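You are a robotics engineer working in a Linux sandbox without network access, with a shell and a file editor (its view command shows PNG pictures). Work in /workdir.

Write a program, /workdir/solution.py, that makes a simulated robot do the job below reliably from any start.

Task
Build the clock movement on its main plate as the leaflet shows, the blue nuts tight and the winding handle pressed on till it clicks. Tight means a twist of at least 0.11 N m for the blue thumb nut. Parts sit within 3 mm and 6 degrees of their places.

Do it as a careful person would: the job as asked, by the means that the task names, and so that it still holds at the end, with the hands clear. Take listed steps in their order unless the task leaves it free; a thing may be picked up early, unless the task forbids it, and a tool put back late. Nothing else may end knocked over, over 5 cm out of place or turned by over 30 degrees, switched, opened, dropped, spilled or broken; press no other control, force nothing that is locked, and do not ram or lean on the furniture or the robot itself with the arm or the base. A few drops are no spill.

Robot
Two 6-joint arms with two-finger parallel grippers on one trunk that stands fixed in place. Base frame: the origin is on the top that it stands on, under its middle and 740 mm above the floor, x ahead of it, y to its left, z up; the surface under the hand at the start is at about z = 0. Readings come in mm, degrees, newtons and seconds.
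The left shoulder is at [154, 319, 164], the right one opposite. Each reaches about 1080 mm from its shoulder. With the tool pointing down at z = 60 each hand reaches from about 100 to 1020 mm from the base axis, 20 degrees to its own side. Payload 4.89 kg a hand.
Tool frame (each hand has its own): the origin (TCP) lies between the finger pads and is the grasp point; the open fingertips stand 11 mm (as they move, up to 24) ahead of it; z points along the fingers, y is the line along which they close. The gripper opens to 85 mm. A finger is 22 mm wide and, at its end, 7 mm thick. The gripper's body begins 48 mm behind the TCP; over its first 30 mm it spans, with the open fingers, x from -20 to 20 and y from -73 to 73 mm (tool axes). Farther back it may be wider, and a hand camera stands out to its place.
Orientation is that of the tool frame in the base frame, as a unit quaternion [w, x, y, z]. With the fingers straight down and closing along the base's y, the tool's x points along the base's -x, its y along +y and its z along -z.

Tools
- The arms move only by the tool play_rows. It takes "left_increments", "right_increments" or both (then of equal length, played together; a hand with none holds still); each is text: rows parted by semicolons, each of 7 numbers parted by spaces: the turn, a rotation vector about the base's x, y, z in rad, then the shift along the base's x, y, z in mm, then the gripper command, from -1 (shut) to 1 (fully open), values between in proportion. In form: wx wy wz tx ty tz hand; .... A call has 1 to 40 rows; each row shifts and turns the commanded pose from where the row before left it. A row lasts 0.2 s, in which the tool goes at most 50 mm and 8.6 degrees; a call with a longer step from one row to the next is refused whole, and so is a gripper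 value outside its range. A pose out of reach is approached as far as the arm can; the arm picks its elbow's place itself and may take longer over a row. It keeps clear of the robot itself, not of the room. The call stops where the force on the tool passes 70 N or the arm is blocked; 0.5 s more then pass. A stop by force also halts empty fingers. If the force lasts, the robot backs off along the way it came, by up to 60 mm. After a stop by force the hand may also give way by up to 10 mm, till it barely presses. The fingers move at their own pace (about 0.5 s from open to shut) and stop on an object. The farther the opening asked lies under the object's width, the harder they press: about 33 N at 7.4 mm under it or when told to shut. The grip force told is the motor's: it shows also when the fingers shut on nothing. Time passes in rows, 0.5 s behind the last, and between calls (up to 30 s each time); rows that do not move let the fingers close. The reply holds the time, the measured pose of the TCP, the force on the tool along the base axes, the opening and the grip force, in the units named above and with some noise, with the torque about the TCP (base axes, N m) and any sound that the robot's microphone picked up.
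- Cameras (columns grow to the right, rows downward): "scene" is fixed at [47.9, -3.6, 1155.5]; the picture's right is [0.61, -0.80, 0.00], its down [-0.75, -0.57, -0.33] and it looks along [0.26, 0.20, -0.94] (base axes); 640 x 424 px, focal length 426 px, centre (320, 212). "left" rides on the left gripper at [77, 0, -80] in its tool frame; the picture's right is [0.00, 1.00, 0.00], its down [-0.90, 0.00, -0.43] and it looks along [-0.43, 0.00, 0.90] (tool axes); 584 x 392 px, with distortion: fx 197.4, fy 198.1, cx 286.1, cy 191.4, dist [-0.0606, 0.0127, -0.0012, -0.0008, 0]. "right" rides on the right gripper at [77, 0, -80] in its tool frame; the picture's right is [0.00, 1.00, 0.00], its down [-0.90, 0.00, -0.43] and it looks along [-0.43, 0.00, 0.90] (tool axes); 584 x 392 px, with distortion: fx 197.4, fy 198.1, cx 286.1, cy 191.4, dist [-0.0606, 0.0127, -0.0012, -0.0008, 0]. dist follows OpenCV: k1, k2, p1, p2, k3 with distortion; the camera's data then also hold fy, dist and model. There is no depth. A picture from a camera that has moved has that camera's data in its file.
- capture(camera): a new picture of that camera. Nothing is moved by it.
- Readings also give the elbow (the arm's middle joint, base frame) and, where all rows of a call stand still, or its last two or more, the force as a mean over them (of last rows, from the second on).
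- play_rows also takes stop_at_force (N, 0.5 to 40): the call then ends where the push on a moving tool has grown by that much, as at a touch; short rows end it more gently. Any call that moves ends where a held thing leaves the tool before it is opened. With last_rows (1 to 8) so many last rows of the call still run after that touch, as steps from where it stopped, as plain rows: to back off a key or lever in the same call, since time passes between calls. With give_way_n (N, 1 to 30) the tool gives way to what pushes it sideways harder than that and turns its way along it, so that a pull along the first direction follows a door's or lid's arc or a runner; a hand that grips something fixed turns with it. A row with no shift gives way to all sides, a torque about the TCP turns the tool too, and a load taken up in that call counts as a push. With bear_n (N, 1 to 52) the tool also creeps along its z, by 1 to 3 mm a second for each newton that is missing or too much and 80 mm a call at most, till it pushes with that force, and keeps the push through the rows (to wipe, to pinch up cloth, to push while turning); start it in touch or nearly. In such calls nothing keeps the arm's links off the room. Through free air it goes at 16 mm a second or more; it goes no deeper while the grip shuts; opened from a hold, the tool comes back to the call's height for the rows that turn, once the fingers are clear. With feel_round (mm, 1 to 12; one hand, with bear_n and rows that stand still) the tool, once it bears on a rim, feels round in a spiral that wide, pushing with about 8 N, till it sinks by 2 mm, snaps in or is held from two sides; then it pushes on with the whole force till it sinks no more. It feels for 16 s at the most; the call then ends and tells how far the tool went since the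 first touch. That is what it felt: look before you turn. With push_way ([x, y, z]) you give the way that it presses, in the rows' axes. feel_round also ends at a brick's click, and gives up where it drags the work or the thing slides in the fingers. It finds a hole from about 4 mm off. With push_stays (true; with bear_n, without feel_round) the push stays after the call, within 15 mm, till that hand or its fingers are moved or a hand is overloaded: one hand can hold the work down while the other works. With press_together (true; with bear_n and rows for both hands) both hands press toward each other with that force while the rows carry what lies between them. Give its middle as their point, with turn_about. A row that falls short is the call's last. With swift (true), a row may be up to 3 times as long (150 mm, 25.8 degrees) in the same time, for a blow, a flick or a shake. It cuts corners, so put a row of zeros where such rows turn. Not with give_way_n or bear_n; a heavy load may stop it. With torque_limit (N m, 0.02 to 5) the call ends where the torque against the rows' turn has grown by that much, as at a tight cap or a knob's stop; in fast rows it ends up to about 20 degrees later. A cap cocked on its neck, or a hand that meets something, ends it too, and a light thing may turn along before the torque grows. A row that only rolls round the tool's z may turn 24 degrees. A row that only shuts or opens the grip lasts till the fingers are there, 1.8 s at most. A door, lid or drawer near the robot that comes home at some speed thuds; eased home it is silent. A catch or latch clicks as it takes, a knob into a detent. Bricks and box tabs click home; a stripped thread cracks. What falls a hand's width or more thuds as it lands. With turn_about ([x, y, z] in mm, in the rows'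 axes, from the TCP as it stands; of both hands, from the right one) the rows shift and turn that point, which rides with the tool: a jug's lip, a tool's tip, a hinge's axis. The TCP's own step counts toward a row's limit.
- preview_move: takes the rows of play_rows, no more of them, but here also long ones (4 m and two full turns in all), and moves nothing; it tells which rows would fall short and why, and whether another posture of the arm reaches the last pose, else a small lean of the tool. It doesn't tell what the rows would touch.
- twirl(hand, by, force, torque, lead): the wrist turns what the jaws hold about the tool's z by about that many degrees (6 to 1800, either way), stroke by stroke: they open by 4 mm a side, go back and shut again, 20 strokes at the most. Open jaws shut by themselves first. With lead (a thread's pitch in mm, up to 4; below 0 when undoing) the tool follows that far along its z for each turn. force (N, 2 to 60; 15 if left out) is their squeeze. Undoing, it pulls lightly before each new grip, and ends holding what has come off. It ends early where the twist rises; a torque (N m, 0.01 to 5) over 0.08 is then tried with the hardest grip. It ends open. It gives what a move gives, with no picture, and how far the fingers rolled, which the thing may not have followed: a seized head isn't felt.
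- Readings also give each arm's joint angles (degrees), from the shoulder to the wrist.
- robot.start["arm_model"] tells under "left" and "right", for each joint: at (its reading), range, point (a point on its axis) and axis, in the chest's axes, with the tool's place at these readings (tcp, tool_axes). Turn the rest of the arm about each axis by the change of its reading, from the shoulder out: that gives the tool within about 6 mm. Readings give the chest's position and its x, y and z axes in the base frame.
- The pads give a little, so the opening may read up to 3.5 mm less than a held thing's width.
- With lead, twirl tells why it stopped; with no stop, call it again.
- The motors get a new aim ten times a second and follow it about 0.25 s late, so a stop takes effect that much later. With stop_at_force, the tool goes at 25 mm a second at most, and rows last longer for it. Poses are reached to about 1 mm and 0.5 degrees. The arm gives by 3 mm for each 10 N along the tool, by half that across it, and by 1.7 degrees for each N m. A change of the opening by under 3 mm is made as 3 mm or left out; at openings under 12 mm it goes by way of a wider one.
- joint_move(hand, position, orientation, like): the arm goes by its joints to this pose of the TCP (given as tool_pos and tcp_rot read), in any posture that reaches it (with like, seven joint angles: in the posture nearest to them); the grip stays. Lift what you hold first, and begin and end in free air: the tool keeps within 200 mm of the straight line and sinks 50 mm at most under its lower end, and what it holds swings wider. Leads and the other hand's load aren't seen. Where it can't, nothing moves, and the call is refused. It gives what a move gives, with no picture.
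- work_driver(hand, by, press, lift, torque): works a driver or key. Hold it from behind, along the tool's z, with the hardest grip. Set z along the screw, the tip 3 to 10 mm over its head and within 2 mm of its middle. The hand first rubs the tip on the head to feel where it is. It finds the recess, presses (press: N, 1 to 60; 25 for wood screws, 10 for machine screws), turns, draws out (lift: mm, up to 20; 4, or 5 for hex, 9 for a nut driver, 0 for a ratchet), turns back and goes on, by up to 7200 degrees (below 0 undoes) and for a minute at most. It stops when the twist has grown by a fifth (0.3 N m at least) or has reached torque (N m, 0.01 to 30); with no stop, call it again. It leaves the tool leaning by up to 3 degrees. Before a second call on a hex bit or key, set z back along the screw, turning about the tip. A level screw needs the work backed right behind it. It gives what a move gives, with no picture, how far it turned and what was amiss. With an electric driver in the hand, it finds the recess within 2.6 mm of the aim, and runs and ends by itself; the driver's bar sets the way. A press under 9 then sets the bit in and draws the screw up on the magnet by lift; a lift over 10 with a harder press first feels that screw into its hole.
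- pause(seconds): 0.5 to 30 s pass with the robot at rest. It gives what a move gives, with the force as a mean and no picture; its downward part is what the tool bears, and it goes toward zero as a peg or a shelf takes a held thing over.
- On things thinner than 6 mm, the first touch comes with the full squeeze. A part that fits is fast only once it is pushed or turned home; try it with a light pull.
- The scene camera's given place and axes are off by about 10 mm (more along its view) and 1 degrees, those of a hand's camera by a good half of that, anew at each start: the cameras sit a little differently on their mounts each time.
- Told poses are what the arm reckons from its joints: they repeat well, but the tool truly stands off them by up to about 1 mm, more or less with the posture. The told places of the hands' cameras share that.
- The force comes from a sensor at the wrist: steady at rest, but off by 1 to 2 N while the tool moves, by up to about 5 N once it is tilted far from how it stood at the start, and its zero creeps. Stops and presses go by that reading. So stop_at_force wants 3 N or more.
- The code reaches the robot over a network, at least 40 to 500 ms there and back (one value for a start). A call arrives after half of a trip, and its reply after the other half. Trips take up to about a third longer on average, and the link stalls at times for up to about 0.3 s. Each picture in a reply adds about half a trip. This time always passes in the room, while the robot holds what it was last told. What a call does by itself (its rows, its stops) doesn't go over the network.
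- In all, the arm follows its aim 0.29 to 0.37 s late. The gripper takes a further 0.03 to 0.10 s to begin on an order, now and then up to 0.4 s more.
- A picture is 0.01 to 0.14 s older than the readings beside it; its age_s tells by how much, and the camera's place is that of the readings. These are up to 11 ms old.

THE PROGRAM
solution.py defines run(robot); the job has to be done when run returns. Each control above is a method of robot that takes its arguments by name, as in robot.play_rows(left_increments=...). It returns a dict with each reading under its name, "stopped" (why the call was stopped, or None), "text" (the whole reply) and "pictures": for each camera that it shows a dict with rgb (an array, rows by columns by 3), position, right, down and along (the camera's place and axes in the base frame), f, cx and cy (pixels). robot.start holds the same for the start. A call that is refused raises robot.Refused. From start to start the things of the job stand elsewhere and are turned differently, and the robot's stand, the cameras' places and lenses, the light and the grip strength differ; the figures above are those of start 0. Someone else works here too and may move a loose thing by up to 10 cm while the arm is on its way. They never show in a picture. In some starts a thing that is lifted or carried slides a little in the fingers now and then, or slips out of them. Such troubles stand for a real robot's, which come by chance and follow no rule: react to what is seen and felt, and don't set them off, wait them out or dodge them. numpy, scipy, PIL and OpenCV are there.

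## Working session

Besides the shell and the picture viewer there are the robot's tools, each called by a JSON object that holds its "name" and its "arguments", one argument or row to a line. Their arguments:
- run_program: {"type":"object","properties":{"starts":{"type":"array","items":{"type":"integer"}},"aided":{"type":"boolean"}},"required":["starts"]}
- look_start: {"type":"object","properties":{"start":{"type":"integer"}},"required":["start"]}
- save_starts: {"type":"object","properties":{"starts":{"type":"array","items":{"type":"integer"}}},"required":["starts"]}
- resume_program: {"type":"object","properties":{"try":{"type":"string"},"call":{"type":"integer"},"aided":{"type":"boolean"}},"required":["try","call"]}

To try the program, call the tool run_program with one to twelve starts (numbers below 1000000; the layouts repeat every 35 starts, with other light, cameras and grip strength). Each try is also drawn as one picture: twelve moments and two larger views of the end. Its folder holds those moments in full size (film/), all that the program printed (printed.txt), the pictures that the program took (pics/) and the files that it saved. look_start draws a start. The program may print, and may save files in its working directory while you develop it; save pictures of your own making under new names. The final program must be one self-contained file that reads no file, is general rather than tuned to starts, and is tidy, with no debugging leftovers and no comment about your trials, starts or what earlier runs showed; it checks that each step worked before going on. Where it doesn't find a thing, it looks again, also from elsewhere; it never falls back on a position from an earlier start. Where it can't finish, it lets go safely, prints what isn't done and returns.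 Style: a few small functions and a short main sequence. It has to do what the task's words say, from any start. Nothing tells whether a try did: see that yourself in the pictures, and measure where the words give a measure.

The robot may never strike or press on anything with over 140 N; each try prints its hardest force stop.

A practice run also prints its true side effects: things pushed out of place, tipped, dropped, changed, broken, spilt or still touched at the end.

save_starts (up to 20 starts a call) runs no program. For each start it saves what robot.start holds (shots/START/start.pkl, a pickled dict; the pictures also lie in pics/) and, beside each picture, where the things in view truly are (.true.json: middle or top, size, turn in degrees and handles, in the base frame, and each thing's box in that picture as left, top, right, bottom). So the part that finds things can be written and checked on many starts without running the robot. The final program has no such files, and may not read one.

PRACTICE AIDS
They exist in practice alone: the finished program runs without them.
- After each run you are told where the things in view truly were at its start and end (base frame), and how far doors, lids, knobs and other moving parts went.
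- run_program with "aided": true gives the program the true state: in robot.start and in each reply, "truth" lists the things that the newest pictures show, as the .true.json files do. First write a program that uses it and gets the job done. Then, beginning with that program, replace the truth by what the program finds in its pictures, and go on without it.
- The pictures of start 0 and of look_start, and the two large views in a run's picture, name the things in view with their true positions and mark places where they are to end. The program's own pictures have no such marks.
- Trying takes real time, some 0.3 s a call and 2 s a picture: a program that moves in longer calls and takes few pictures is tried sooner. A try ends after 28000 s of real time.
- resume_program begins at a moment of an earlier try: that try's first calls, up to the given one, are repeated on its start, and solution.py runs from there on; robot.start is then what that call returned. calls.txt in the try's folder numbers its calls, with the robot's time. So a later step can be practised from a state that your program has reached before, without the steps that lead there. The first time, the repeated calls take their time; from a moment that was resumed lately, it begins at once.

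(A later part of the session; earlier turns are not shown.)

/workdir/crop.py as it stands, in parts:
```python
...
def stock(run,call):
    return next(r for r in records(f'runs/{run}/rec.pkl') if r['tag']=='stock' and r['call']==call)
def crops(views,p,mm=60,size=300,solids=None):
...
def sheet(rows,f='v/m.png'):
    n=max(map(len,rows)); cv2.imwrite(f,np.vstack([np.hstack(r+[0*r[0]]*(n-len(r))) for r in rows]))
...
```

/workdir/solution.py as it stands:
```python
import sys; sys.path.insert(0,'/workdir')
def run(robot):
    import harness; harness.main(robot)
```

```bash
cd /workdir; cut -c1-200 runs/049_start14/log.txt; echo '{"ckpt":"runs/044_start7/ck11.pkl","lost":[337,-198],"stop":12}' > dev.json
```

```text
[12 780 23]  stock 3 [] miss ['fork']
[24 811 44]  stock 4 [] miss ['fork']
[43 843 130]  rummage [292.3  69.   61.6] t86 true[ 0.5  0.1 -0.7] t87 48s
[43 843 131]  inside fork [308.6  42.5 146.4] ['fork [292.1  68.7  61.6] t86 su0.53 true[ 0.7  0.4 -0.7] t87']
[43 843 131] === step 5 fork
[45 843 157]  plan right relay t76 [ 397.7 -333.2    5.2] c19.0 w8.8/18.8 s4/14 tip [-1.   2.8  4.5]
[55 892 173]  took fork [292.1  68.7  61.4] t86 su0.53 true[ 0.7  0.4 -0.5] t87 w 8.8
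[58 896 181]    * play_rows stopped in row 5 (right hand): the force on the tool passed its limit   [289.4  38.5 119.8] F [-3.1  3.7 -1.2] w 9.5
[60 898 185]    * play_rows stopped in row 4 (right hand): the held thing left the tool; the comma  [331.4 -13.4 121. ] F [ 0.4  0.5 -0.2] w 0.0
[60 898 185] PRINT Trying again: the way was cut short: stopped in row 5 (right hand): the force on the tool passed its limit at 84 N (the readings are from after the stop); the commanded pose is now 
[72 918 211]  stock 3 [] miss ['fork']
[84 949 238]  stock 4 [] miss ['fork']
[103 983 320]  rummage [283.1  44.5  59.1] t99 true[ 2.8  7.3 -0.3] t100 44s
[103 983 321]  inside fork [289.4  38.5 119.8] ['fork [283.   44.6  60. ] t101 su0.51 true[ 2.9  7.2 -1.1] t100']
[105 983 345]  plan right relay t76 [ 412.4 -348.8    7.5] c18.4 w11.7/21.7 s25/14 tip [-0.3  3.  45.4]
[115 1033 361]  took fork [283.   44.6  60. ] t101 su0.51 true[ 2.9  7.2 -1.1] t100 w 12.0
[118 1036 366]    * play_rows stopped in row 1 (right hand): the held thing left the tool; the comma  [254.6  51.6 114.3] F [ 0.4  0.1 -0.6] w 0.0
[118 1036 366] PRINT Trying again: the way was cut short: stopped in row 1 (right hand): the held thing left the tool; the commanded pose is now the measured one.
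[133 1064 391]  stock 4 [] miss ['fork']
[152 1097 467]  rummage [275.5  36.7  38.3] t79 true[ 0.5 -0.7  1.9] t79 38s
[152 1097 468]  inside fork [254.6  51.6 114.3] ['fork [276.1  37.1  39.9] t78 su0.57 true[-0.  -1.1  0.3] t79']
[154 1097 500]  plan right relay t78 [ 399.9 -334.8    5.1] c27.5 w6.5/13.5 s0/0 tip [-16.1  -1.6  29.6]
[165 1147 515] PRINT Trying again: the grip on the fork missed.
[177 1168 540]  stock 3 [] miss ['fork']
[189 1197 566]  stock 4 [] miss ['fork']
[208 1230 635]  rummage [286.4  30.2  39.5] t79 true[-0.3 -0.2  0.7] t79 36s
[208 1230 636]  inside fork [276.1  37.1  39.9] ['fork [286.3  30.3  39.9] t79 su0.56 true[-0.3 -0.3  0.4] t79']
[214 1270 676]  plan left relay t79 [ 120.5 -167.7    5.5] c27.6 w6.9/13.9 s0/0 tip [-10.7   2.8  35.6]
[224 1293 692]  took fork [286.4  30.2  40. ] t79 su0.56 true[-0.3 -0.2  0.2] t79 w 4.0
[228 1299 702]  hold [-0.1 -0.2 -0. ] [ 0. -0. -0.] w 4.0 su 0.16 true[-3.8 -2.1  0.6] t81
[234 1311 714]    * play_rows stopped in row 14 (left hand): the force on the tool changed by as muc  [ 139.6 -194.3   47.2] F [0.3 0.6 0.9] w 4.0
[237 1318 718]  put down fork [ 130.7 -184.5   14.4] t79 su0.00
[246 1333 737]  stock 3 ['fork [ 125.5 -188.5   14.4] t78 su0.57 true[ 0.5 -0.4 -0.1] t79'] miss []
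[248 1333 741]  plan left relay t0 [ 166.5 -117.4    0. ] c6.1 w11.7/21.7 s28/50 tip [ 6.   0.  41.9]
[254 1352 751]  took fork [ 125.5 -188.5   14.3] t78 su0.57 true[ 0.4 -0.4 -0.1] t79 w 12.5
[258 1358 760]  hold [-0.3 -0.  -0. ] [-0.   0.   0.1] w 12.5 su 0.57 true[0.  0.1 0.3] t1
[262 1366 769]    * play_rows stopped in row 12 (left hand): the force on the tool changed by as muc  [ 166.5 -103.8   57.8] F [-0.6 -0.6  2.3] w 12.5
[265 1371 773]  put down fork [ 166.4 -112.6   21. ] t0 su0.00
[274 1387 792]  stock 3 ['fork [ 166.4 -112.1   21. ] t0 su0.64 true[ 0.6  0.3 -0. ] t0'] miss []
[276 1387 795]  plan left seat c2.5 w11.7/21.7 s0/0 tip [ 0.   0.  34.4]
[286 1412 811]  took fork [ 166.5 -112.1   21. ] t0 su0.64 true[ 0.5  0.3 -0. ] t0 w 12.5
[290 1418 820]  hold [-0.2  0.3 -0. ] [0.  0.  0.1] w 12.5 su 0.59 true[-0.2 -0.8  0.5] t1
[291 1420 822]  slide from [294.8  22.4 139.3]
[293 1429 831]    * play_rows stopped in row 21 (left hand): the force on the tool changed by as muc  [295.3  22.6  86.6] F [0.5 0.6 0.4] w 12.5
[293 1429 831]  slid to -0.1 over seat [295.3  22.6  86.6]
[297 1433 836]  sits True 0.45 true[-0.3 -0.3 -0. ] t0
[297 1433 836] PRINT Stopped: dev stop. Not fitted: balance, pillar, pillar, pillar, pillar, barrel bridge, train bridge, nut, nut, nut, nut, ratchet, handle.
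```

{"name": "resume_program", "arguments": {
  "try": "044_start7",
  "call": 695,
  "aided": true
}}

```text
start 7: the program ran to its end; ended at 2408 s after 695 calls; force stops 0; side effects: none; picture: runs/050_start7/film.png
truly, at the start (base frame, mm): mainspring barrel middle [195.0, 333.0, 26.0], turned 162.0 degrees; centre wheel middle [258.0, 258.0, 29.0], turned -90.0 degrees; third wheel middle [310.0, 352.0, 29.0], turned -2.0 degrees; fourth wheel middle [396.0, 345.0, 29.0], turned -82.0 degrees; escape wheel middle [306.0, 190.0, 21.0], turned -135.0 degrees; pallet fork middle [465.0, 389.0, 29.0], turned 117.0 degrees; balance wheel middle [162.0, 190.0, 21.0], turned -124.0 degrees; ratchet wheel middle [281.0, 408.0, 10.0], turned -140.0 degrees; barrel bridge middle [337.0, -199.0, 20.0], turned -93.0 degrees; train bridge middle [170.0, -212.0, 20.0], turned -93.0 degrees; brass pillar middle [283.0, -96.0, 22.0], turned -180.0 degrees; brass pillar middle [441.0, 47.0, 30.0], turned -136.0 degrees; brass pillar middle [359.0, 43.0, 28.0], turned -142.0 degrees; brass pillar middle [271.0, -40.0, 28.0], turned 35.0 degrees; blue thumb nut middle [209.0, 103.0, 9.0], turned 83.0 degrees; blue thumb nut middle [492.0, 2.0, 15.0], turned -179.0 degrees
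truly, at the end (base frame, mm): mainspring barrel middle [284.0, 128.0, 49.0], turned -172.0 degrees; centre wheel middle [304.0, 100.0, 49.0], turned -39.0 degrees; third wheel middle [286.0, 74.0, 49.0], turned -56.0 degrees; fourth wheel middle [310.0, 60.0, 49.0], turned -53.0 degrees; escape wheel middle [315.0, 36.0, 49.0], turned -71.0 degrees; pallet fork middle [291.0, 20.0, 49.0], turned 35.0 degrees; balance wheel middle [273.0, 7.0, 49.0], turned 176.0 degrees; ratchet wheel middle [281.0, 408.0, 10.0], turned -140.0 degrees; barrel bridge middle [460.0, -301.0, 11.0], turned -27.0 degrees; train bridge middle [170.0, -212.0, 20.0], turned -93.0 degrees; brass pillar middle [302.0, -17.0, 48.0], turned 124.0 degrees; brass pillar middle [247.0, 80.0, 48.0], turned 178.0 degrees; brass pillar middle [342.0, 106.0, 48.0], turned -112.0 degrees; brass pillar middle [251.0, 156.0, 48.0], turned 72.0 degrees; blue thumb nut middle [209.0, 103.0, 9.0], turned 83.0 degrees; blue thumb nut middle [492.0, 2.0, 15.0], turned -179.0 degrees
Trying again: the barrel bridge is not where it was thought to be.
Stopped: the barrel bridge could not be fitted. Not fitted: barrel bridge, train bridge, nut, nut, nut, nut, ratchet, handle.
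rss 582 cpu 464 built 11 calls 695 sim 2408 real 1454
```

```bash
cd /workdir; cut -c1-200 runs/050_start7/log.txt
```

```text
[12 1231 20]  stock 3 [] miss ['barrel bridge']
[24 1253 40]  stock 4 [] miss ['barrel bridge']
[43 1282 114]  rummage [296.4 108.7  67.3] t91 true[-0.4  0.3 -0.3] t91 39s
[43 1282 115]  inside barrel bridge [306.7  93.3 127. ] ['barrel bridge [296.4 108.8  67.2] t91 su0.67 true[-0.4  0.2 -0.2] t91']
[43 1282 115] === step 11 barrel bridge
[45 1282 144]  plan right relay t91 [ 487.5 -314.9   68.6] c30.4 w6.0/13.0 s20/20 tip [-26.   23.9   0.7]
[55 1332 161]  took barrel bridge [296.3 108.8  67.2] t91 su0.67 true[-0.3  0.2 -0.2] t91 w 4.8
[59 1339 177]  hold [-0.1  0.  -0. ] [-0.   0.   0.2] w 4.0 su 0.09 true[ 5.6  1.7 -8.1] t93
[67 1353 199]  put down barrel bridge [ 455.4 -303.8   17.2] t91 su0.00
[76 1373 223]  stock 3 [] miss ['barrel bridge']
[76 1373 223] PRINT Trying again: the barrel bridge is not where it was thought to be.
[91 1397 244]  stock 4 [] miss ['barrel bridge']
[91 1397 244]  inside barrel bridge [ 455.4 -303.8   17.2] []
[101 1410 257]    refused right [212.  434.6 140.3] s0 right hand would fall short: row 4, 5, 6, 7, 8, 9 (row 4: the arm would meet the other arm; short by 21.0 mm and 1.0 degrees; another posture of 
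[102 1410 257]    refused right [212.  434.6 140.3] s0 right hand would fall short: row 26 (row 26: the arm would meet the robot's body; short by 3.0 mm and 0.0 degrees; another posture of the arm rea
[137 1469 306]    refused left [  31.4 -235.9  139.5] s0 left hand would fall short: row 3, 4, 5, 6, 7, 8, 9, 10, 11, 12, 13, 14, 15, 16 (row 3: the arm would meet the robot's body; short by 17.0 mm a
[141 1476 312]    refused left [ -92.9 -272.3  139.7] s0 left hand would fall short: row 11 (row 11: the arm would meet the other arm; short by 30.0 mm and 0.0 degrees; no clear posture reaches the la
[142 1476 312]    refused left [ -92.9 -272.3  139.7] s0 left hand would fall short: row 27, 28, 29 (row 27: the arm would meet the other arm; short by 29.0 mm and 1.0 degrees; no clear posture reache
[143 1476 313]    refused left [ -92.9 -272.3  139.7] s0 left hand would fall short: row 28, 29 (row 28: the arm would meet the other arm; short by 48.0 mm and 1.0 degrees; no clear posture reaches th
[185 1545 391]  stock 28 ['train bridge [ 171.1 -211.3   19.8] t0 su0.62 true[-1.1 -0.7  0.2] t0', 'handle [424.8 -70.6   5.5] t101 su0.62 ', 'ratchet [281.6 407.9   9.6] t18 su0.63 true[-0.6  0.1  0.
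[198 1586 422]  stock 3 [] miss ['barrel bridge']
[207 1603 437]  stock 3 [] miss ['barrel bridge']
[216 1623 453]  stock 3 [] miss ['barrel bridge']
[225 1638 467]  stock 3 [] miss ['barrel bridge']
[234 1658 484]  stock 3 [] miss ['barrel bridge']
[239 1668 491]    refused left [-105.2 -421.7  152. ] s0 left hand would fall short: row 3, 4, 5, 6, 7, 8, 9, 10, 11, 12, 13, 14, 15, 16, 17 (row 3: the arm would meet the robot's body; short by 42.0 
[240 1668 492]    refused left [-105.2 -421.7  152. ] s0 left hand would fall short: row 31, 32, 33, 34, 35, 36 (row 31: the arm would meet the other arm; short by 17.0 mm and 2.0 degrees; no clear po
[241 1668 492]    refused left [-105.2 -421.7  152. ] s0 left hand would fall short: row 31, 32, 33, 34, 35, 36 (row 31: the arm would meet the other arm; short by 45.0 mm and 4.0 degrees; no clear po
[242 1668 492]    refused left [-105.2 -421.7  152. ] s0 left hand would fall short: row 30, 31, 32, 33, 34, 35 (row 30: the arm would meet the other arm; short by 20.0 mm and 2.0 degrees; no clear po
[243 1668 493]    refused left [-105.2 -421.7  152. ] s0 left hand would fall short: row 35, 36, 37, 38, 39, 40 (row 35: the arm would meet the other arm; short by 21.0 mm and 2.0 degrees; no clear po
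[244 1668 493]    refused left [-105.2 -421.7  152. ] s0 left hand would fall short: row 35, 36, 37, 38, 39, 40 (row 35: the arm would meet the other arm; short by 11.0 mm and 1.0 degrees; no clear po
[245 1668 494]    refused left [-105.2 -421.7  152. ] s0 left hand would fall short: row 36, 37, 38, 39, 40 (row 36: the arm would meet the other arm; short by 49.0 mm and 4.0 degrees; no clear postur
[246 1668 494]    refused left [-128.7 -420.2  117. ] s0 left hand would fall short: row 3, 4, 5, 6, 7, 8, 9, 10, 11, 12, 13, 14, 15, 16, 17, 19 (row 3: the arm would meet the robot's body; short by 4
[247 1668 494]    refused left [-128.7 -420.2  117. ] s0 left hand would fall short: row 31, 32, 33, 34, 35, 36, 37, 38 (row 31: the arm would meet the other arm; short by 32.0 mm and 3.0 degrees; no 
[248 1668 495]    refused left [-128.7 -420.2  117. ] s0 left hand would fall short: row 31, 32, 33, 34, 35, 36, 37, 38 (row 31: the arm would meet the other arm; short by 28.0 mm and 3.0 degrees; no 
[249 1668 495]    refused left [-128.7 -420.2  117. ] s0 left hand would fall short: row 31, 32, 33, 34, 35, 36 (row 31: the arm would meet the other arm; short by 42.0 mm and 4.0 degrees; no clear po
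[250 1668 496]    refused left [-128.7 -420.2  117. ] s0 left hand would fall short: row 35, 36, 37, 38, 39, 40 (row 35: the arm would meet the other arm; short by 92.0 mm and 8.0 degrees; no clear po
[251 1668 496]    refused left [-128.7 -420.2  117. ] s0 left hand would fall short: row 34, 35, 36, 37, 38, 39, 40 (row 34: the arm would meet the other arm; short by 38.0 mm and 3.0 degrees; no clea
[252 1668 496]    refused left [-128.7 -420.2  117. ] s0 left hand would fall short: row 34, 35, 36, 37, 38, 39, 40 (row 34: the arm would meet the other arm; short by 28.0 mm and 2.0 degrees; no clea
[253 1668 497]    refused left [-162.6 -373.5  152. ] s0 left hand would fall short: row 3, 4, 5, 6, 7, 8, 9, 10, 11, 12, 13, 14, 15, 16, 17, 18 (row 3: the arm would meet the robot's body; short by 3
[254 1668 497]    refused left [-162.6 -373.5  152. ] s0 left hand would fall short: row 31, 32, 33, 34, 35, 36, 37 (row 31: the arm would meet the other arm; short by 12.0 mm and 1.0 degrees; no clea
[255 1668 497]    refused left [-162.6 -373.5  152. ] s0 left hand would fall short: row 30, 31, 32, 33, 34, 35, 36 (row 30: the arm would meet the other arm; short by 9.0 mm and 1.0 degrees; no clear
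[256 1668 498]    refused left [-162.6 -373.5  152. ] s0 left hand would fall short: row 30, 31, 32, 33, 34, 35, 36 (row 30: the arm would meet the other arm; short by 6.0 mm and 0.0 degrees; no clear
[257 1668 498]    refused left [-162.6 -373.5  152. ] s0 left hand would fall short: row 35, 36, 37, 38, 39, 40 (row 35: the arm would meet the other arm; short by 43.0 mm and 4.0 degrees; no clear po
[258 1668 499]    refused left [-162.6 -373.5  152. ] s0 left hand would fall short: row 35, 36, 37, 38, 39, 40 (row 35: the arm would meet the other arm; short by 40.0 mm and 4.0 degrees; no clear po
[259 1668 499]    refused left [-162.6 -373.5  152. ] s0 left hand would fall short: row 35, 36, 37, 38, 39, 40 (row 35: the arm would meet the other arm; short by 25.0 mm and 2.0 degrees; no clear po
[260 1668 499]    refused left [-130.6 -374.2  202. ] s0 left hand would fall short: row 3, 4, 5, 6, 7, 8, 9, 10, 11, 12, 13, 14, 15, 16 (row 3: the arm would meet the robot's body; short by 42.0 mm a
[261 1668 500]    refused left [-130.6 -374.2  202. ] s0 left hand would fall short: row 31, 32, 33, 34, 35 (row 31: the arm would meet the other arm; short by 18.0 mm and 2.0 degrees; no clear postur
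[262 1668 500]    refused left [-130.6 -374.2  202. ] s0 left hand would fall short: row 30, 31, 32, 33, 34 (row 30: the arm would meet the other arm; short by 14.0 mm and 1.0 degrees; no clear postur
[263 1668 500]    refused left [-130.6 -374.2  202. ] s0 left hand would fall short: row 29, 30, 31, 32, 33, 34 (row 29: the arm would meet the other arm; short by 6.0 mm and 1.0 degrees; no clear pos
[264 1668 501]    refused left [-130.6 -374.2  202. ] s0 left hand would fall short: row 36, 37, 38, 39, 40 (row 36: the arm would meet the other arm; short by 46.0 mm and 4.0 degrees; no clear postur
[265 1668 501]    refused left [-130.6 -374.2  202. ] s0 left hand would fall short: row 36, 37, 38, 39, 40 (row 36: the arm would meet the other arm; short by 41.0 mm and 4.0 degrees; no clear postur
[266 1668 501]    refused left [-130.6 -374.2  202. ] s0 left hand would fall short: row 36, 37, 38, 39, 40 (row 36: the arm would meet the other arm; short by 42.0 mm and 4.0 degrees; no clear postur
[267 1668 502]    refused left [-108.3 -330.1  152. ] s0 left hand would fall short: row 3, 4, 5, 6, 7, 8, 9, 10, 11, 12, 13, 14, 15, 16 (row 3: the arm would meet the robot's body; short by 35.0 mm a
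[268 1668 502]    refused left [-108.3 -330.1  152. ] s0 left hand would fall short: row 31, 32, 33, 34 (row 31: the arm would meet the other arm; short by 44.0 mm and 5.0 degrees; no clear posture re
[269 1668 502]    refused left [-108.3 -330.1  152. ] s0 left hand would fall short: row 31, 32, 33 (row 31: the arm would meet the other arm; short by 26.0 mm and 3.0 degrees; no clear posture reache
[270 1668 503]    refused left [-108.3 -330.1  152. ] s0 left hand would fall short: row 31, 32, 33 (row 31: the arm would meet the other arm; short by 23.0 mm and 2.0 degrees; no clear posture reache
[271 1668 503]    refused left [-108.3 -330.1  152. ] s0 left hand would fall short: row 37, 38, 39, 40 (row 37: the arm would meet the other arm; short by 70.0 mm and 8.0 degrees; no clear posture re
[272 1668 503]    refused left [-108.3 -330.1  152. ] s0 left hand would fall short: row 36, 37, 38, 39, 40 (row 36: the arm would meet the other arm; short by 11.0 mm and 1.0 degrees; no clear postur
[273 1668 504]    refused left [-108.3 -330.1  152. ] s0 left hand would fall short: row 38, 39, 40 (row 38: the arm would meet the other arm; short by 27.0 mm and 3.0 degrees; no clear posture reache
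[274 1668 504]    refused left [ -78.5 -341.8  202. ] s0 left hand would fall short: row 3, 4, 5, 6, 7, 8, 9, 10, 11, 12, 13, 14, 15, 16 (row 3: the arm would meet the robot's body; short by 34.0 mm a
[275 1668 504]    refused left [ -78.5 -341.8  202. ] s0 left hand would fall short: row 31, 32, 33 (row 31: the arm would meet the other arm; short by 24.0 mm and 3.0 degrees; no clear posture reache
[276 1668 505]    refused left [ -78.5 -341.8  202. ] s0 left hand would fall short: row 31, 32 (row 31: the arm would meet the other arm; short by 4.0 mm and 0.0 degrees; no clear posture reaches the
[277 1668 505]    refused left [ -78.5 -341.8  202. ] s0 left hand would fall short: row 30, 31 (row 30: the arm would meet the other arm; short by 24.0 mm and 3.0 degrees; no clear posture reaches th
[278 1668 505]    refused left [ -78.5 -341.8  202. ] s0 left hand would fall short: row 37, 38, 39, 40 (row 37: the arm would meet the other arm; short by 47.0 mm and 5.0 degrees; no clear posture re
[279 1668 506]    refused left [ -78.5 -341.8  202. ] s0 left hand would fall short: row 37, 38, 39, 40 (row 37: the arm would meet the other arm; short by 39.0 mm and 4.0 degrees; no clear posture re
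[280 1668 506]    refused left [ -78.5 -341.8  202. ] s0 left hand would fall short: row 37, 38, 39, 40 (row 37: the arm would meet the other arm; short by 21.0 mm and 2.0 degrees; no clear posture re
[281 1668 506]    refused left [-267.2 -386.6  202. ] s0 left hand would fall short: row 3, 4, 5, 6, 7, 8, 9, 10, 11, 12, 13, 14, 15, 16, 17 (row 3: the arm would meet the robot's body; short by 40.0 
[282 1668 507]    refused left [-267.2 -386.6  202. ] s0 left hand would fall short: row 31, 32, 33, 34, 35, 36, 37, 38, 39, 40 (row 31: the arm would meet the other arm; short by 11.0 mm and 1.0 degr
[283 1668 507]    refused left [-267.2 -386.6  202. ] s0 left hand would fall short: row 32, 33, 34, 35, 36, 37, 38, 39 (row 32: the arm would meet the other arm; short by 36.0 mm and 3.0 degrees; no 
[284 1668 507]    refused left [-267.2 -386.6  202. ] s0 left hand would fall short: row 30, 31, 32, 33, 34, 35, 36, 37, 38, 39 (row 30: the arm would meet the other arm; short by 25.0 mm and 2.0 degr
[285 1668 508]    refused left [-267.2 -386.6  202. ] s0 left hand would fall short: row 33, 34, 35, 36, 37, 38, 39, 40 (row 33: the arm would meet the other arm; short by 35.0 mm and 3.0 degrees; no 
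[286 1668 508]    refused left [-267.2 -386.6  202. ] s0 left hand would fall short: row 33, 34, 35, 36, 37, 38, 39, 40 (row 33: the arm would meet the other arm; short by 14.0 mm and 1.0 degrees; no 
[287 1668 509]    refused left [-267.2 -386.6  202. ] s0 left hand would fall short: row 33, 34, 35, 36, 37, 38, 39, 40 (row 33: the arm would meet the other arm; short by 45.0 mm and 3.0 degrees; no 
[288 1668 509]    refused left [ -72.4 -386.5  272. ] s0 left hand would fall short: row 3, 4, 5, 6, 7, 8, 9, 10, 11, 12, 13, 14, 15 (row 3: the arm would meet the robot's body; short by 44.0 mm and 3
[289 1668 509]    refused left [ -72.4 -386.5  272. ] s0 left hand would fall short: row 31, 32, 33, 34 (row 31: the arm would meet the other arm; short by 7.0 mm and 1.0 degrees; no clear posture rea
[290 1668 510]    refused left [ -72.4 -386.5  272. ] s0 left hand would fall short: row 29, 30, 31, 32 (row 29: the arm would meet the other arm; short by 30.0 mm and 3.0 degrees; no clear posture re
[291 1668 510]    refused left [ -72.4 -386.5  272. ] s0 left hand would fall short: row 28, 29, 30, 31, 32 (row 28: the arm would meet the other arm; short by 28.0 mm and 3.0 degrees; no clear postur
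[292 1668 510]    refused left [ -72.4 -386.5  272. ] s0 left hand would fall short: row 37, 38, 39, 40 (row 37: the arm would meet the other arm; short by 70.0 mm and 6.0 degrees; no clear posture re
[293 1668 511]    refused left [ -72.4 -386.5  272. ] s0 left hand would fall short: row 37, 38, 39, 40 (row 37: the arm would meet the other arm; short by 88.0 mm and 8.0 degrees; no clear posture re
[294 1668 511]    refused left [ -72.4 -386.5  272. ] s0 left hand would fall short: row 36, 37, 38, 39, 40 (row 36: the arm would meet the other arm; short by 23.0 mm and 2.0 degrees; no clear postur
[295 1668 512]    refused left [ -66.  -432.2  202. ] s0 left hand would fall short: row 3, 4, 5, 6, 7, 8, 9, 10, 11, 12, 13, 14, 15, 16, 17 (row 3: the arm would meet the robot's body; short by 41.0 
[296 1668 512]    refused left [ -66.  -432.2  202. ] s0 left hand would fall short: row 31, 32, 33, 34, 35 (row 31: the arm would meet the other arm; short by 21.0 mm and 0.0 degrees; no clear postur
[297 1668 512]    refused left [ -66.  -432.2  202. ] s0 left hand would fall short: row 30, 31, 32, 33, 34 (row 30: the arm would meet the other arm; short by 4.0 mm and 0.0 degrees; no clear posture
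[298 1668 513]    refused left [ -66.  -432.2  202. ] s0 left hand would fall short: row 31, 32, 33, 34, 35 (row 31: the arm would meet the other arm; short by 40.0 mm and 0.0 degrees; no clear postur
[299 1668 513]    refused left [ -66.  -432.2  202. ] s0 left hand would fall short: row 36, 37, 38, 39, 40 (row 36: the arm would meet the other arm; short by 17.0 mm and 0.0 degrees; no clear postur
[300 1668 513]    refused left [ -66.  -432.2  202. ] s0 left hand would fall short: row 36, 37, 38, 39, 40 (row 36: the arm would meet the other arm; short by 13.0 mm and 0.0 degrees; no clear postur
< truncated lines 89-110 >
... would fall short: row 38, 39, 40 (row 38: the arm would meet the other arm; short by 9.0 mm and 0.0 degrees; no clear posture reaches
[323 1668 522]    refused left [ -96. -350.  202.] s0 left hand would fall short: row 3, 4, 5, 6, 7, 8, 9, 10, 11, 12, 13, 14, 15, 16 (row 3: the arm would meet the robot's body; short by 36.0 mm and 
[324 1668 522]    refused left [ -96. -350.  202.] s0 left hand would fall short: row 31, 32, 33, 34 (row 31: the arm would meet the other arm; short by 17.0 mm and 0.0 degrees; no clear posture reach
[325 1668 522]    refused left [ -96. -350.  202.] s0 left hand would fall short: row 30, 31 (row 30: the arm would meet the other arm; short by 31.0 mm and 0.0 degrees; no clear posture reaches the l
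[326 1668 523]    refused left [ -96. -350.  202.] s0 left hand would fall short: row 31, 32, 33 (row 31: the arm would meet the other arm; short by 23.0 mm and 0.0 degrees; no clear posture reaches t
[327 1668 523]    refused left [ -96. -350.  202.] s0 left hand would fall short: row 37, 38, 39, 40 (row 37: the arm would meet the other arm; short by 83.0 mm and 2.0 degrees; no clear posture reach
[328 1668 523]    refused left [ -96. -350.  202.] s0 left hand would fall short: row 36, 37, 38, 39, 40 (row 36: the arm would meet the other arm; short by 26.0 mm and 1.0 degrees; no clear posture r
[329 1668 524]    refused left [ -96. -350.  202.] s0 left hand would fall short: row 36, 37, 38, 39, 40 (row 36: the arm would meet the other arm; short by 4.0 mm and 0.0 degrees; no clear posture re
[330 1668 524]    refused left [-132.8 -426.1  117. ] s0 left hand would fall short: row 3, 4, 5, 6, 7, 8, 9, 10, 11, 12, 13, 14, 15, 16, 17, 18, 19, 21 (row 3: the arm would meet the robot's body; sh
[331 1668 524]    refused left [-132.8 -426.1  117. ] s0 left hand would fall short: row 33, 34, 35, 36, 37, 38, 39, 40 (row 33: the arm would meet the other arm; short by 43.0 mm and 1.0 degrees; no 
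[332 1668 525]    refused left [-132.8 -426.1  117. ] s0 left hand would fall short: row 31, 32, 33, 34, 35, 36, 37, 38 (row 31: the arm would meet the other arm; short by 30.0 mm and 1.0 degrees; no 
[333 1668 525]    refused left [-132.8 -426.1  117. ] s0 left hand would fall short: row 31, 32, 33, 34, 35, 36, 37 (row 31: the arm would meet the other arm; short by 8.0 mm and 0.0 degrees; no clear
[334 1668 526]    refused left [-132.8 -426.1  117. ] s0 left hand would fall short: row 34, 35, 36, 37, 38, 39, 40 (row 34: the arm would meet the other arm; short by 6.0 mm and 0.0 degrees; no clear
[335 1668 526]    refused left [-132.8 -426.1  117. ] s0 left hand would fall short: row 34, 35, 36, 37, 38, 39, 40 (row 34: the arm would meet the other arm; short by 41.0 mm and 0.0 degrees; no clea
[336 1668 526]    refused left [-132.8 -426.1  117. ] s0 left hand would fall short: row 34, 35, 36, 37, 38, 39, 40 (row 34: the arm would meet the other arm; short by 31.0 mm and 0.0 degrees; no clea
[337 1668 527]    refused left [ -65.6 -383.3  272. ] s0 left hand would fall short: row 3, 4, 5, 6, 7, 8, 9, 10, 11, 12, 13, 14, 15 (row 3: the arm would meet the robot's body; short by 43.0 mm and 6
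[338 1668 527]    refused left [ -65.6 -383.3  272. ] s0 left hand would fall short: row 32, 33, 34 (row 32: the arm would meet the other arm; short by 46.0 mm and 1.0 degrees; no clear posture reache
[339 1668 527]    refused left [ -65.6 -383.3  272. ] s0 left hand would fall short: row 29, 30, 31, 32 (row 29: the arm would meet the other arm; short by 23.0 mm and 0.0 degrees; no clear posture re
[340 1668 528]    refused left [ -65.6 -383.3  272. ] s0 left hand would fall short: row 28, 29, 30, 31, 32 (row 28: the arm would meet the other arm; short by 22.0 mm and 0.0 degrees; no clear postur
[341 1668 528]    refused left [ -65.6 -383.3  272. ] s0 left hand would fall short: row 37, 38, 39, 40 (row 37: the arm would meet the other arm; short by 64.0 mm and 3.0 degrees; no clear posture re
[342 1668 528]    refused left [ -65.6 -383.3  272. ] s0 left hand would fall short: row 37, 38, 39, 40 (row 37: the arm would meet the other arm; short by 81.0 mm and 3.0 degrees; no clear posture re
[343 1668 529]    refused left [ -65.6 -383.3  272. ] s0 left hand would fall short: row 36, 37, 38, 39, 40 (row 36: the arm would meet the other arm; short by 63.0 mm and 2.0 degrees; no clear postur
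[344 1668 529]    refused left [-145.  -355.9  152. ] s0 left hand would fall short: row 3, 4, 5, 6, 7, 8, 9, 10, 11, 12, 13, 14, 15, 16, 17 (row 3: the arm would meet the robot's body; short by 34.0 
[345 1668 530]    refused left [-145.  -355.9  152. ] s0 left hand would fall short: row 31, 32, 33, 34, 35, 36 (row 31: the arm would meet the other arm; short by 27.0 mm and 0.0 degrees; no clear po
[346 1668 530]    refused left [-145.  -355.9  152. ] s0 left hand would fall short: row 30, 31, 32, 33, 34, 35 (row 30: the arm would meet the other arm; short by 17.0 mm and 0.0 degrees; no clear po
[347 1668 530]    refused left [-145.  -355.9  152. ] s0 left hand would fall short: row 31, 32, 33, 34, 35 (row 31: the arm would meet the other arm; short by 10.0 mm and 0.0 degrees; no clear postur
[348 1668 531]    refused left [-145.  -355.9  152. ] s0 left hand would fall short: row 35, 36, 37, 38, 39, 40 (row 35: the arm would meet the other arm; short by 4.0 mm and 0.0 degrees; no clear pos
[349 1668 531]    refused left [-145.  -355.9  152. ] s0 left hand would fall short: row 35, 36, 37, 38, 39, 40 (row 35: the arm would meet the other arm; short by 4.0 mm and 0.0 degrees; no clear pos
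[350 1668 531]    refused left [-145.  -355.9  152. ] s0 left hand would fall short: row 36, 37, 38, 39, 40 (row 36: the arm would meet the other arm; short by 38.0 mm and 1.0 degrees; no clear postur
[351 1668 532]    refused left [-111.6 -429.3  152. ] s0 left hand would fall short: row 3, 4, 5, 6, 7, 8, 9, 10, 11, 12, 13, 14, 15, 16, 17, 18 (row 3: the arm would meet the robot's body; short by 3
[352 1668 532]    refused left [-111.6 -429.3  152. ] s0 left hand would fall short: row 32, 33, 34, 35, 36, 37, 38 (row 32: the arm would meet the other arm; short by 19.0 mm and 0.0 degrees; no clea
[353 1668 533]    refused left [-111.6 -429.3  152. ] s0 left hand would fall short: row 31, 32, 33, 34, 35, 36, 37 (row 31: the arm would meet the other arm; short by 17.0 mm and 0.0 degrees; no clea
[354 1668 533]    refused left [-111.6 -429.3  152. ] s0 left hand would fall short: row 31, 32, 33, 34, 35, 36 (row 31: the arm would meet the other arm; short by 33.0 mm and 1.0 degrees; no clear po
[355 1668 533]    refused left [-111.6 -429.3  152. ] s0 left hand would fall short: row 35, 36, 37, 38, 39, 40 (row 35: the arm would meet the other arm; short by 34.0 mm and 0.0 degrees; no clear po
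[356 1668 534]    refused left [-111.6 -429.3  152. ] s0 left hand would fall short: row 35, 36, 37, 38, 39, 40 (row 35: the arm would meet the other arm; short by 25.0 mm and 0.0 degrees; no clear po
[357 1668 534]    refused left [-111.6 -429.3  152. ] s0 left hand would fall short: row 35, 36, 37, 38, 39, 40 (row 35: the arm would meet the other arm; short by 17.0 mm and 0.0 degrees; no clear po
[358 1668 534]    refused left [-117.1 -406.4  117. ] s0 left hand would fall short: row 3, 4, 5, 6, 7, 8, 9, 10, 11, 12, 13, 14, 15, 16, 17, 18 (row 3: the arm would meet the robot's body; short by 3
[359 1668 535]    refused left [-117.1 -406.4  117. ] s0 left hand would fall short: row 31, 32, 33, 34, 35, 36, 37, 38 (row 31: the arm would meet the other arm; short by 12.0 mm and 0.0 degrees; no 
[360 1668 535]    refused left [-117.1 -406.4  117. ] s0 left hand would fall short: row 31, 32, 33, 34, 35, 36, 37 (row 31: the arm would meet the other arm; short by 44.0 mm and 1.0 degrees; no clea
[361 1668 535]    refused left [-117.1 -406.4  117. ] s0 left hand would fall short: row 32, 33, 34, 35, 36, 37 (row 32: the arm would meet the other arm; short by 20.0 mm and 0.0 degrees; no clear po
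[362 1668 536]    refused left [-117.1 -406.4  117. ] s0 left hand would fall short: row 34, 35, 36, 37, 38, 39, 40 (row 34: the arm would meet the other arm; short by 22.0 mm and 0.0 degrees; no clea
[363 1668 536]    refused left [-117.1 -406.4  117. ] s0 left hand would fall short: row 34, 35, 36, 37, 38, 39, 40 (row 34: the arm would meet the other arm; short by 13.0 mm and 0.0 degrees; no clea
[364 1668 537]    refused left [-117.1 -406.4  117. ] s0 left hand would fall short: row 34, 35, 36, 37, 38, 39, 40 (row 34: the arm would meet the other arm; short by 4.0 mm and 0.0 degrees; no clear
[365 1668 537]    refused left [-169.  -381.1  152. ] s0 left hand would fall short: row 3, 4, 5, 6, 7, 8, 9, 10, 11, 12, 13, 14, 15, 16, 17, 18 (row 3: the arm would meet the robot's body; short by 3
[366 1668 537]    refused left [-169.  -381.1  152. ] s0 left hand would fall short: row 32, 33, 34, 35, 36, 37, 38 (row 32: the arm would meet the other arm; short by 43.0 mm and 1.0 degrees; no clea
[367 1668 538]    refused left [-169.  -381.1  152. ] s0 left hand would fall short: row 31, 32, 33, 34, 35, 36, 37 (row 31: the arm would meet the other arm; short by 27.0 mm and 0.0 degrees; no clea
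[368 1668 538]    refused left [-169.  -381.1  152. ] s0 left hand would fall short: row 32, 33, 34, 35, 36, 37 (row 32: the arm would meet the other arm; short by 45.0 mm and 1.0 degrees; no clear po
[369 1668 539]    refused left [-169.  -381.1  152. ] s0 left hand would fall short: row 34, 35, 36, 37, 38, 39, 40 (row 34: the arm would meet the other arm; short by 11.0 mm and 0.0 degrees; no clea
[370 1668 539]    refused left [-169.  -381.1  152. ] s0 left hand would fall short: row 35, 36, 37, 38, 39, 40 (row 35: the arm would meet the other arm; short by 47.0 mm and 1.0 degrees; no clear po
[371 1668 539]    refused left [-169.  -381.1  152. ] s0 left hand would fall short: row 35, 36, 37, 38, 39, 40 (row 35: the arm would meet the other arm; short by 34.0 mm and 0.0 degrees; no clear po
[372 1668 540]    refused left [-162.8 -412.5  202. ] s0 left hand would fall short: row 3, 4, 5, 6, 7, 8, 9, 10, 11, 12, 13, 14, 15, 16, 17, 18 (row 3: the arm would meet the robot's body; short by 3
[373 1668 540]    refused left [-162.8 -412.5  202. ] s0 left hand would fall short: row 31, 32, 33, 34, 35, 36, 37 (row 31: the arm would meet the other arm; short by 7.0 mm and 0.0 degrees; no clear
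[374 1668 540]    refused left [-162.8 -412.5  202. ] s0 left hand would fall short: row 31, 32, 33, 34, 35, 36 (row 31: the arm would meet the other arm; short by 31.0 mm and 0.0 degrees; no clear po
[375 1668 541]    refused left [-162.8 -412.5  202. ] s0 left hand would fall short: row 31, 32, 33, 34, 35, 36, 37 (row 31: the arm would meet the other arm; short by 43.0 mm and 1.0 degrees; no clea
[376 1668 541]    refused left [-162.8 -412.5  202. ] s0 left hand would fall short: row 35, 36, 37, 38, 39, 40 (row 35: the arm would meet the other arm; short by 62.0 mm and 0.0 degrees; no clear po
[377 1668 542]    refused left [-162.8 -412.5  202. ] s0 left hand would fall short: row 34, 35, 36, 37, 38, 39, 40 (row 34: the arm would meet the other arm; short by 11.0 mm and 0.0 degrees; no clea
[378 1668 542]    refused left [-162.8 -412.5  202. ] s0 left hand would fall short: row 34, 35, 36, 37, 38, 39, 40 (row 34: the arm would meet the other arm; short by 20.0 mm and 0.0 degrees; no clea
[379 1668 542]    refused left [ 217.9 -345.   202. ] s0 left hand would fall short: row 3, 4, 5, 6, 7, 8, 9, 10, 11, 12 (row 3: the arm would meet the robot's body; short by 20.0 mm and 4.0 degrees; 
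[395 1727 573]  stock 3 [] miss ['barrel bridge']
[404 1742 588]  stock 3 [] miss ['barrel bridge']
[424 1778 672]  rummage [271.  191.9  37. ] t129  43s
[424 1778 672]  inside barrel bridge [292.4 125.1   0. ] []
[443 1835 771]  rummage [339.2  71.5  77.9] t127  46s
[443 1835 771]  inside barrel bridge [292.4  70.1  -0. ] []
[462 1891 870]  rummage [340.4  67.1  75.3] t128  46s
[462 1891 870]  inside barrel bridge [292.4  15.1  -0. ] []
[512 2000 954]    refused left [  71.4 -245.9  164.5] s0 left hand would fall short: row 3, 4, 5, 6, 7, 8, 9, 10, 11, 12, 13, 14, 15, 16 (row 3: the arm would meet the robot's body; short by 22.0 mm a
[551 2067 1019]  stock 28 ['train bridge [ 171.  -211.3   20. ] t0 su0.68 true[-1.  -0.7  0. ] t0', 'handle [424.9 -70.8   5.2] t101 su0.62 ', 'ratchet [281.6 407.6   9.9] t19 su0.66 true[-0.6  0.4  0
[564 2107 1047]  stock 3 [] miss ['barrel bridge']
[574 2132 1062]  stock 3 [] miss ['barrel bridge']
[583 2146 1075]  stock 3 [] miss ['barrel bridge']
[592 2166 1090]  stock 3 [] miss ['barrel bridge']
[601 2188 1110]  stock 3 [] miss ['barrel bridge']
[610 2201 1124]  stock 3 [] miss ['barrel bridge']
[615 2210 1130]    refused left [-156.2 -416.6  181. ] s0 left hand would fall short: row 3, 4, 5, 6, 7, 8, 9, 10, 11, 12, 13, 14, 15, 16, 17 (row 3: the arm would meet the robot's body; short by 42.0
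[616 2210 1130]    refused left [-156.2 -416.6  181. ] s0 left hand would fall short: row 32, 33, 34, 35, 36, 37, 38 (row 32: the arm would meet the other arm; short by 17.0 mm and 1.0 degrees; no cle
[617 2210 1131]    refused left [-156.2 -416.6  181. ] s0 left hand would fall short: row 31, 32, 33, 34, 35, 36 (row 31: the arm would meet the other arm; short by 42.0 mm and 3.0 degrees; no clear p
[618 2210 1131]    refused left [-156.2 -416.6  181. ] s0 left hand would fall short: row 31, 32, 33, 34, 35, 36, 37 (row 31: the arm would meet the other arm; short by 43.0 mm and 3.0 degrees; no cle
[619 2210 1131]    refused left [-156.2 -416.6  181. ] s0 left hand would fall short: row 35, 36, 37, 38, 39, 40 (row 35: the arm would meet the other arm; short by 69.0 mm and 6.0 degrees; no clear p
[620 2210 1132]    refused left [-156.2 -416.6  181. ] s0 left hand would fall short: row 34, 35, 36, 37, 38, 39, 40 (row 34: the arm would meet the other arm; short by 18.0 mm and 1.0 degrees; no cle
[621 2210 1132]    refused left [-156.2 -416.6  181. ] s0 left hand would fall short: row 34, 35, 36, 37, 38, 39, 40 (row 34: the arm would meet the other arm; short by 16.0 mm and 1.0 degrees; no cle
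[622 2210 1132]    refused left [ 248.4 -403.5  131. ] s0 left hand would fall short: row 3, 4, 5, 6, 7, 8, 9, 10, 11, 12, 13, 14, 15, 16, 17 (row 3: the arm would meet the robot's body; short by 27.0
[631 2226 1145]  stock 3 [] miss ['barrel bridge']
[650 2248 1221]  rummage [282.7 188.7  41.6] t129  44s
[650 2248 1222]  inside barrel bridge [292.4 125.1   0. ] []
[669 2304 1321]  rummage [334.9  71.7  83.4] t128  44s
[669 2304 1321]  inside barrel bridge [292.4  70.1  -0. ] []
[688 2365 1423]  rummage [357.7  47.7  54.2] t53  45s
[688 2365 1424]  inside barrel bridge [292.4  15.1  -0. ] []
[688 2365 1424] PRINT Stopped: the barrel bridge could not be fitted. Not fitted: barrel bridge, train bridge, nut, nut, nut, nut, ratchet, handle.
```

```bash
cd /workdir; cp sol045.py solution.py; export OMP_NUM_THREADS=1 OPENBLAS_NUM_THREADS=1; cat > t26.py <<'E'
from crop import *
r=stock('050_start7',76); print([t for t in r['truth'] if 'barrel b' in t['name']])
r2=stock('050_start7',91)
sheet([crops(r['views'],(460,-301,11),90,380),crops(r2['views'],(460,-301,11),90,380)])
E
python3 t26.py; sed -n 54,63p runs/048_start12/calls.txt; ls runs/048_start12/pics | sed -n 10,20p;  ls runs/049_start14/pics | sed -n 10,20p
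```

```text
[{'name': 'barrel bridge', 'centre': [460.0, -301.0, 11.0], 'size': [73.0, 110.0, 4.0], 'yaw': -27.0, 'tilt': 90, 'foot_top_z': [-48.0, 70.0]}]
54 79.4 s preview_move
55 83.0 s play_rows
56 83.2 s preview_move
57 86.8 s play_rows
58 86.9 s preview_move
59 92.5 s play_rows
60 92.7 s capture
61 92.9 s preview_move
62 95.9 s play_rows
63 96.0 s capture
281_right.png
284_right.json
284_right.png
287_right.json
287_right.png
291_right.json
291_right.png
295_right.json
295_right.png
298_right.json
298_right.png
458_right.png
461_right.json
461_right.png
464_right.json
464_right.png
469_right.json
469_right.png
472_right.json
472_right.png
475_right.json
475_right.png
```

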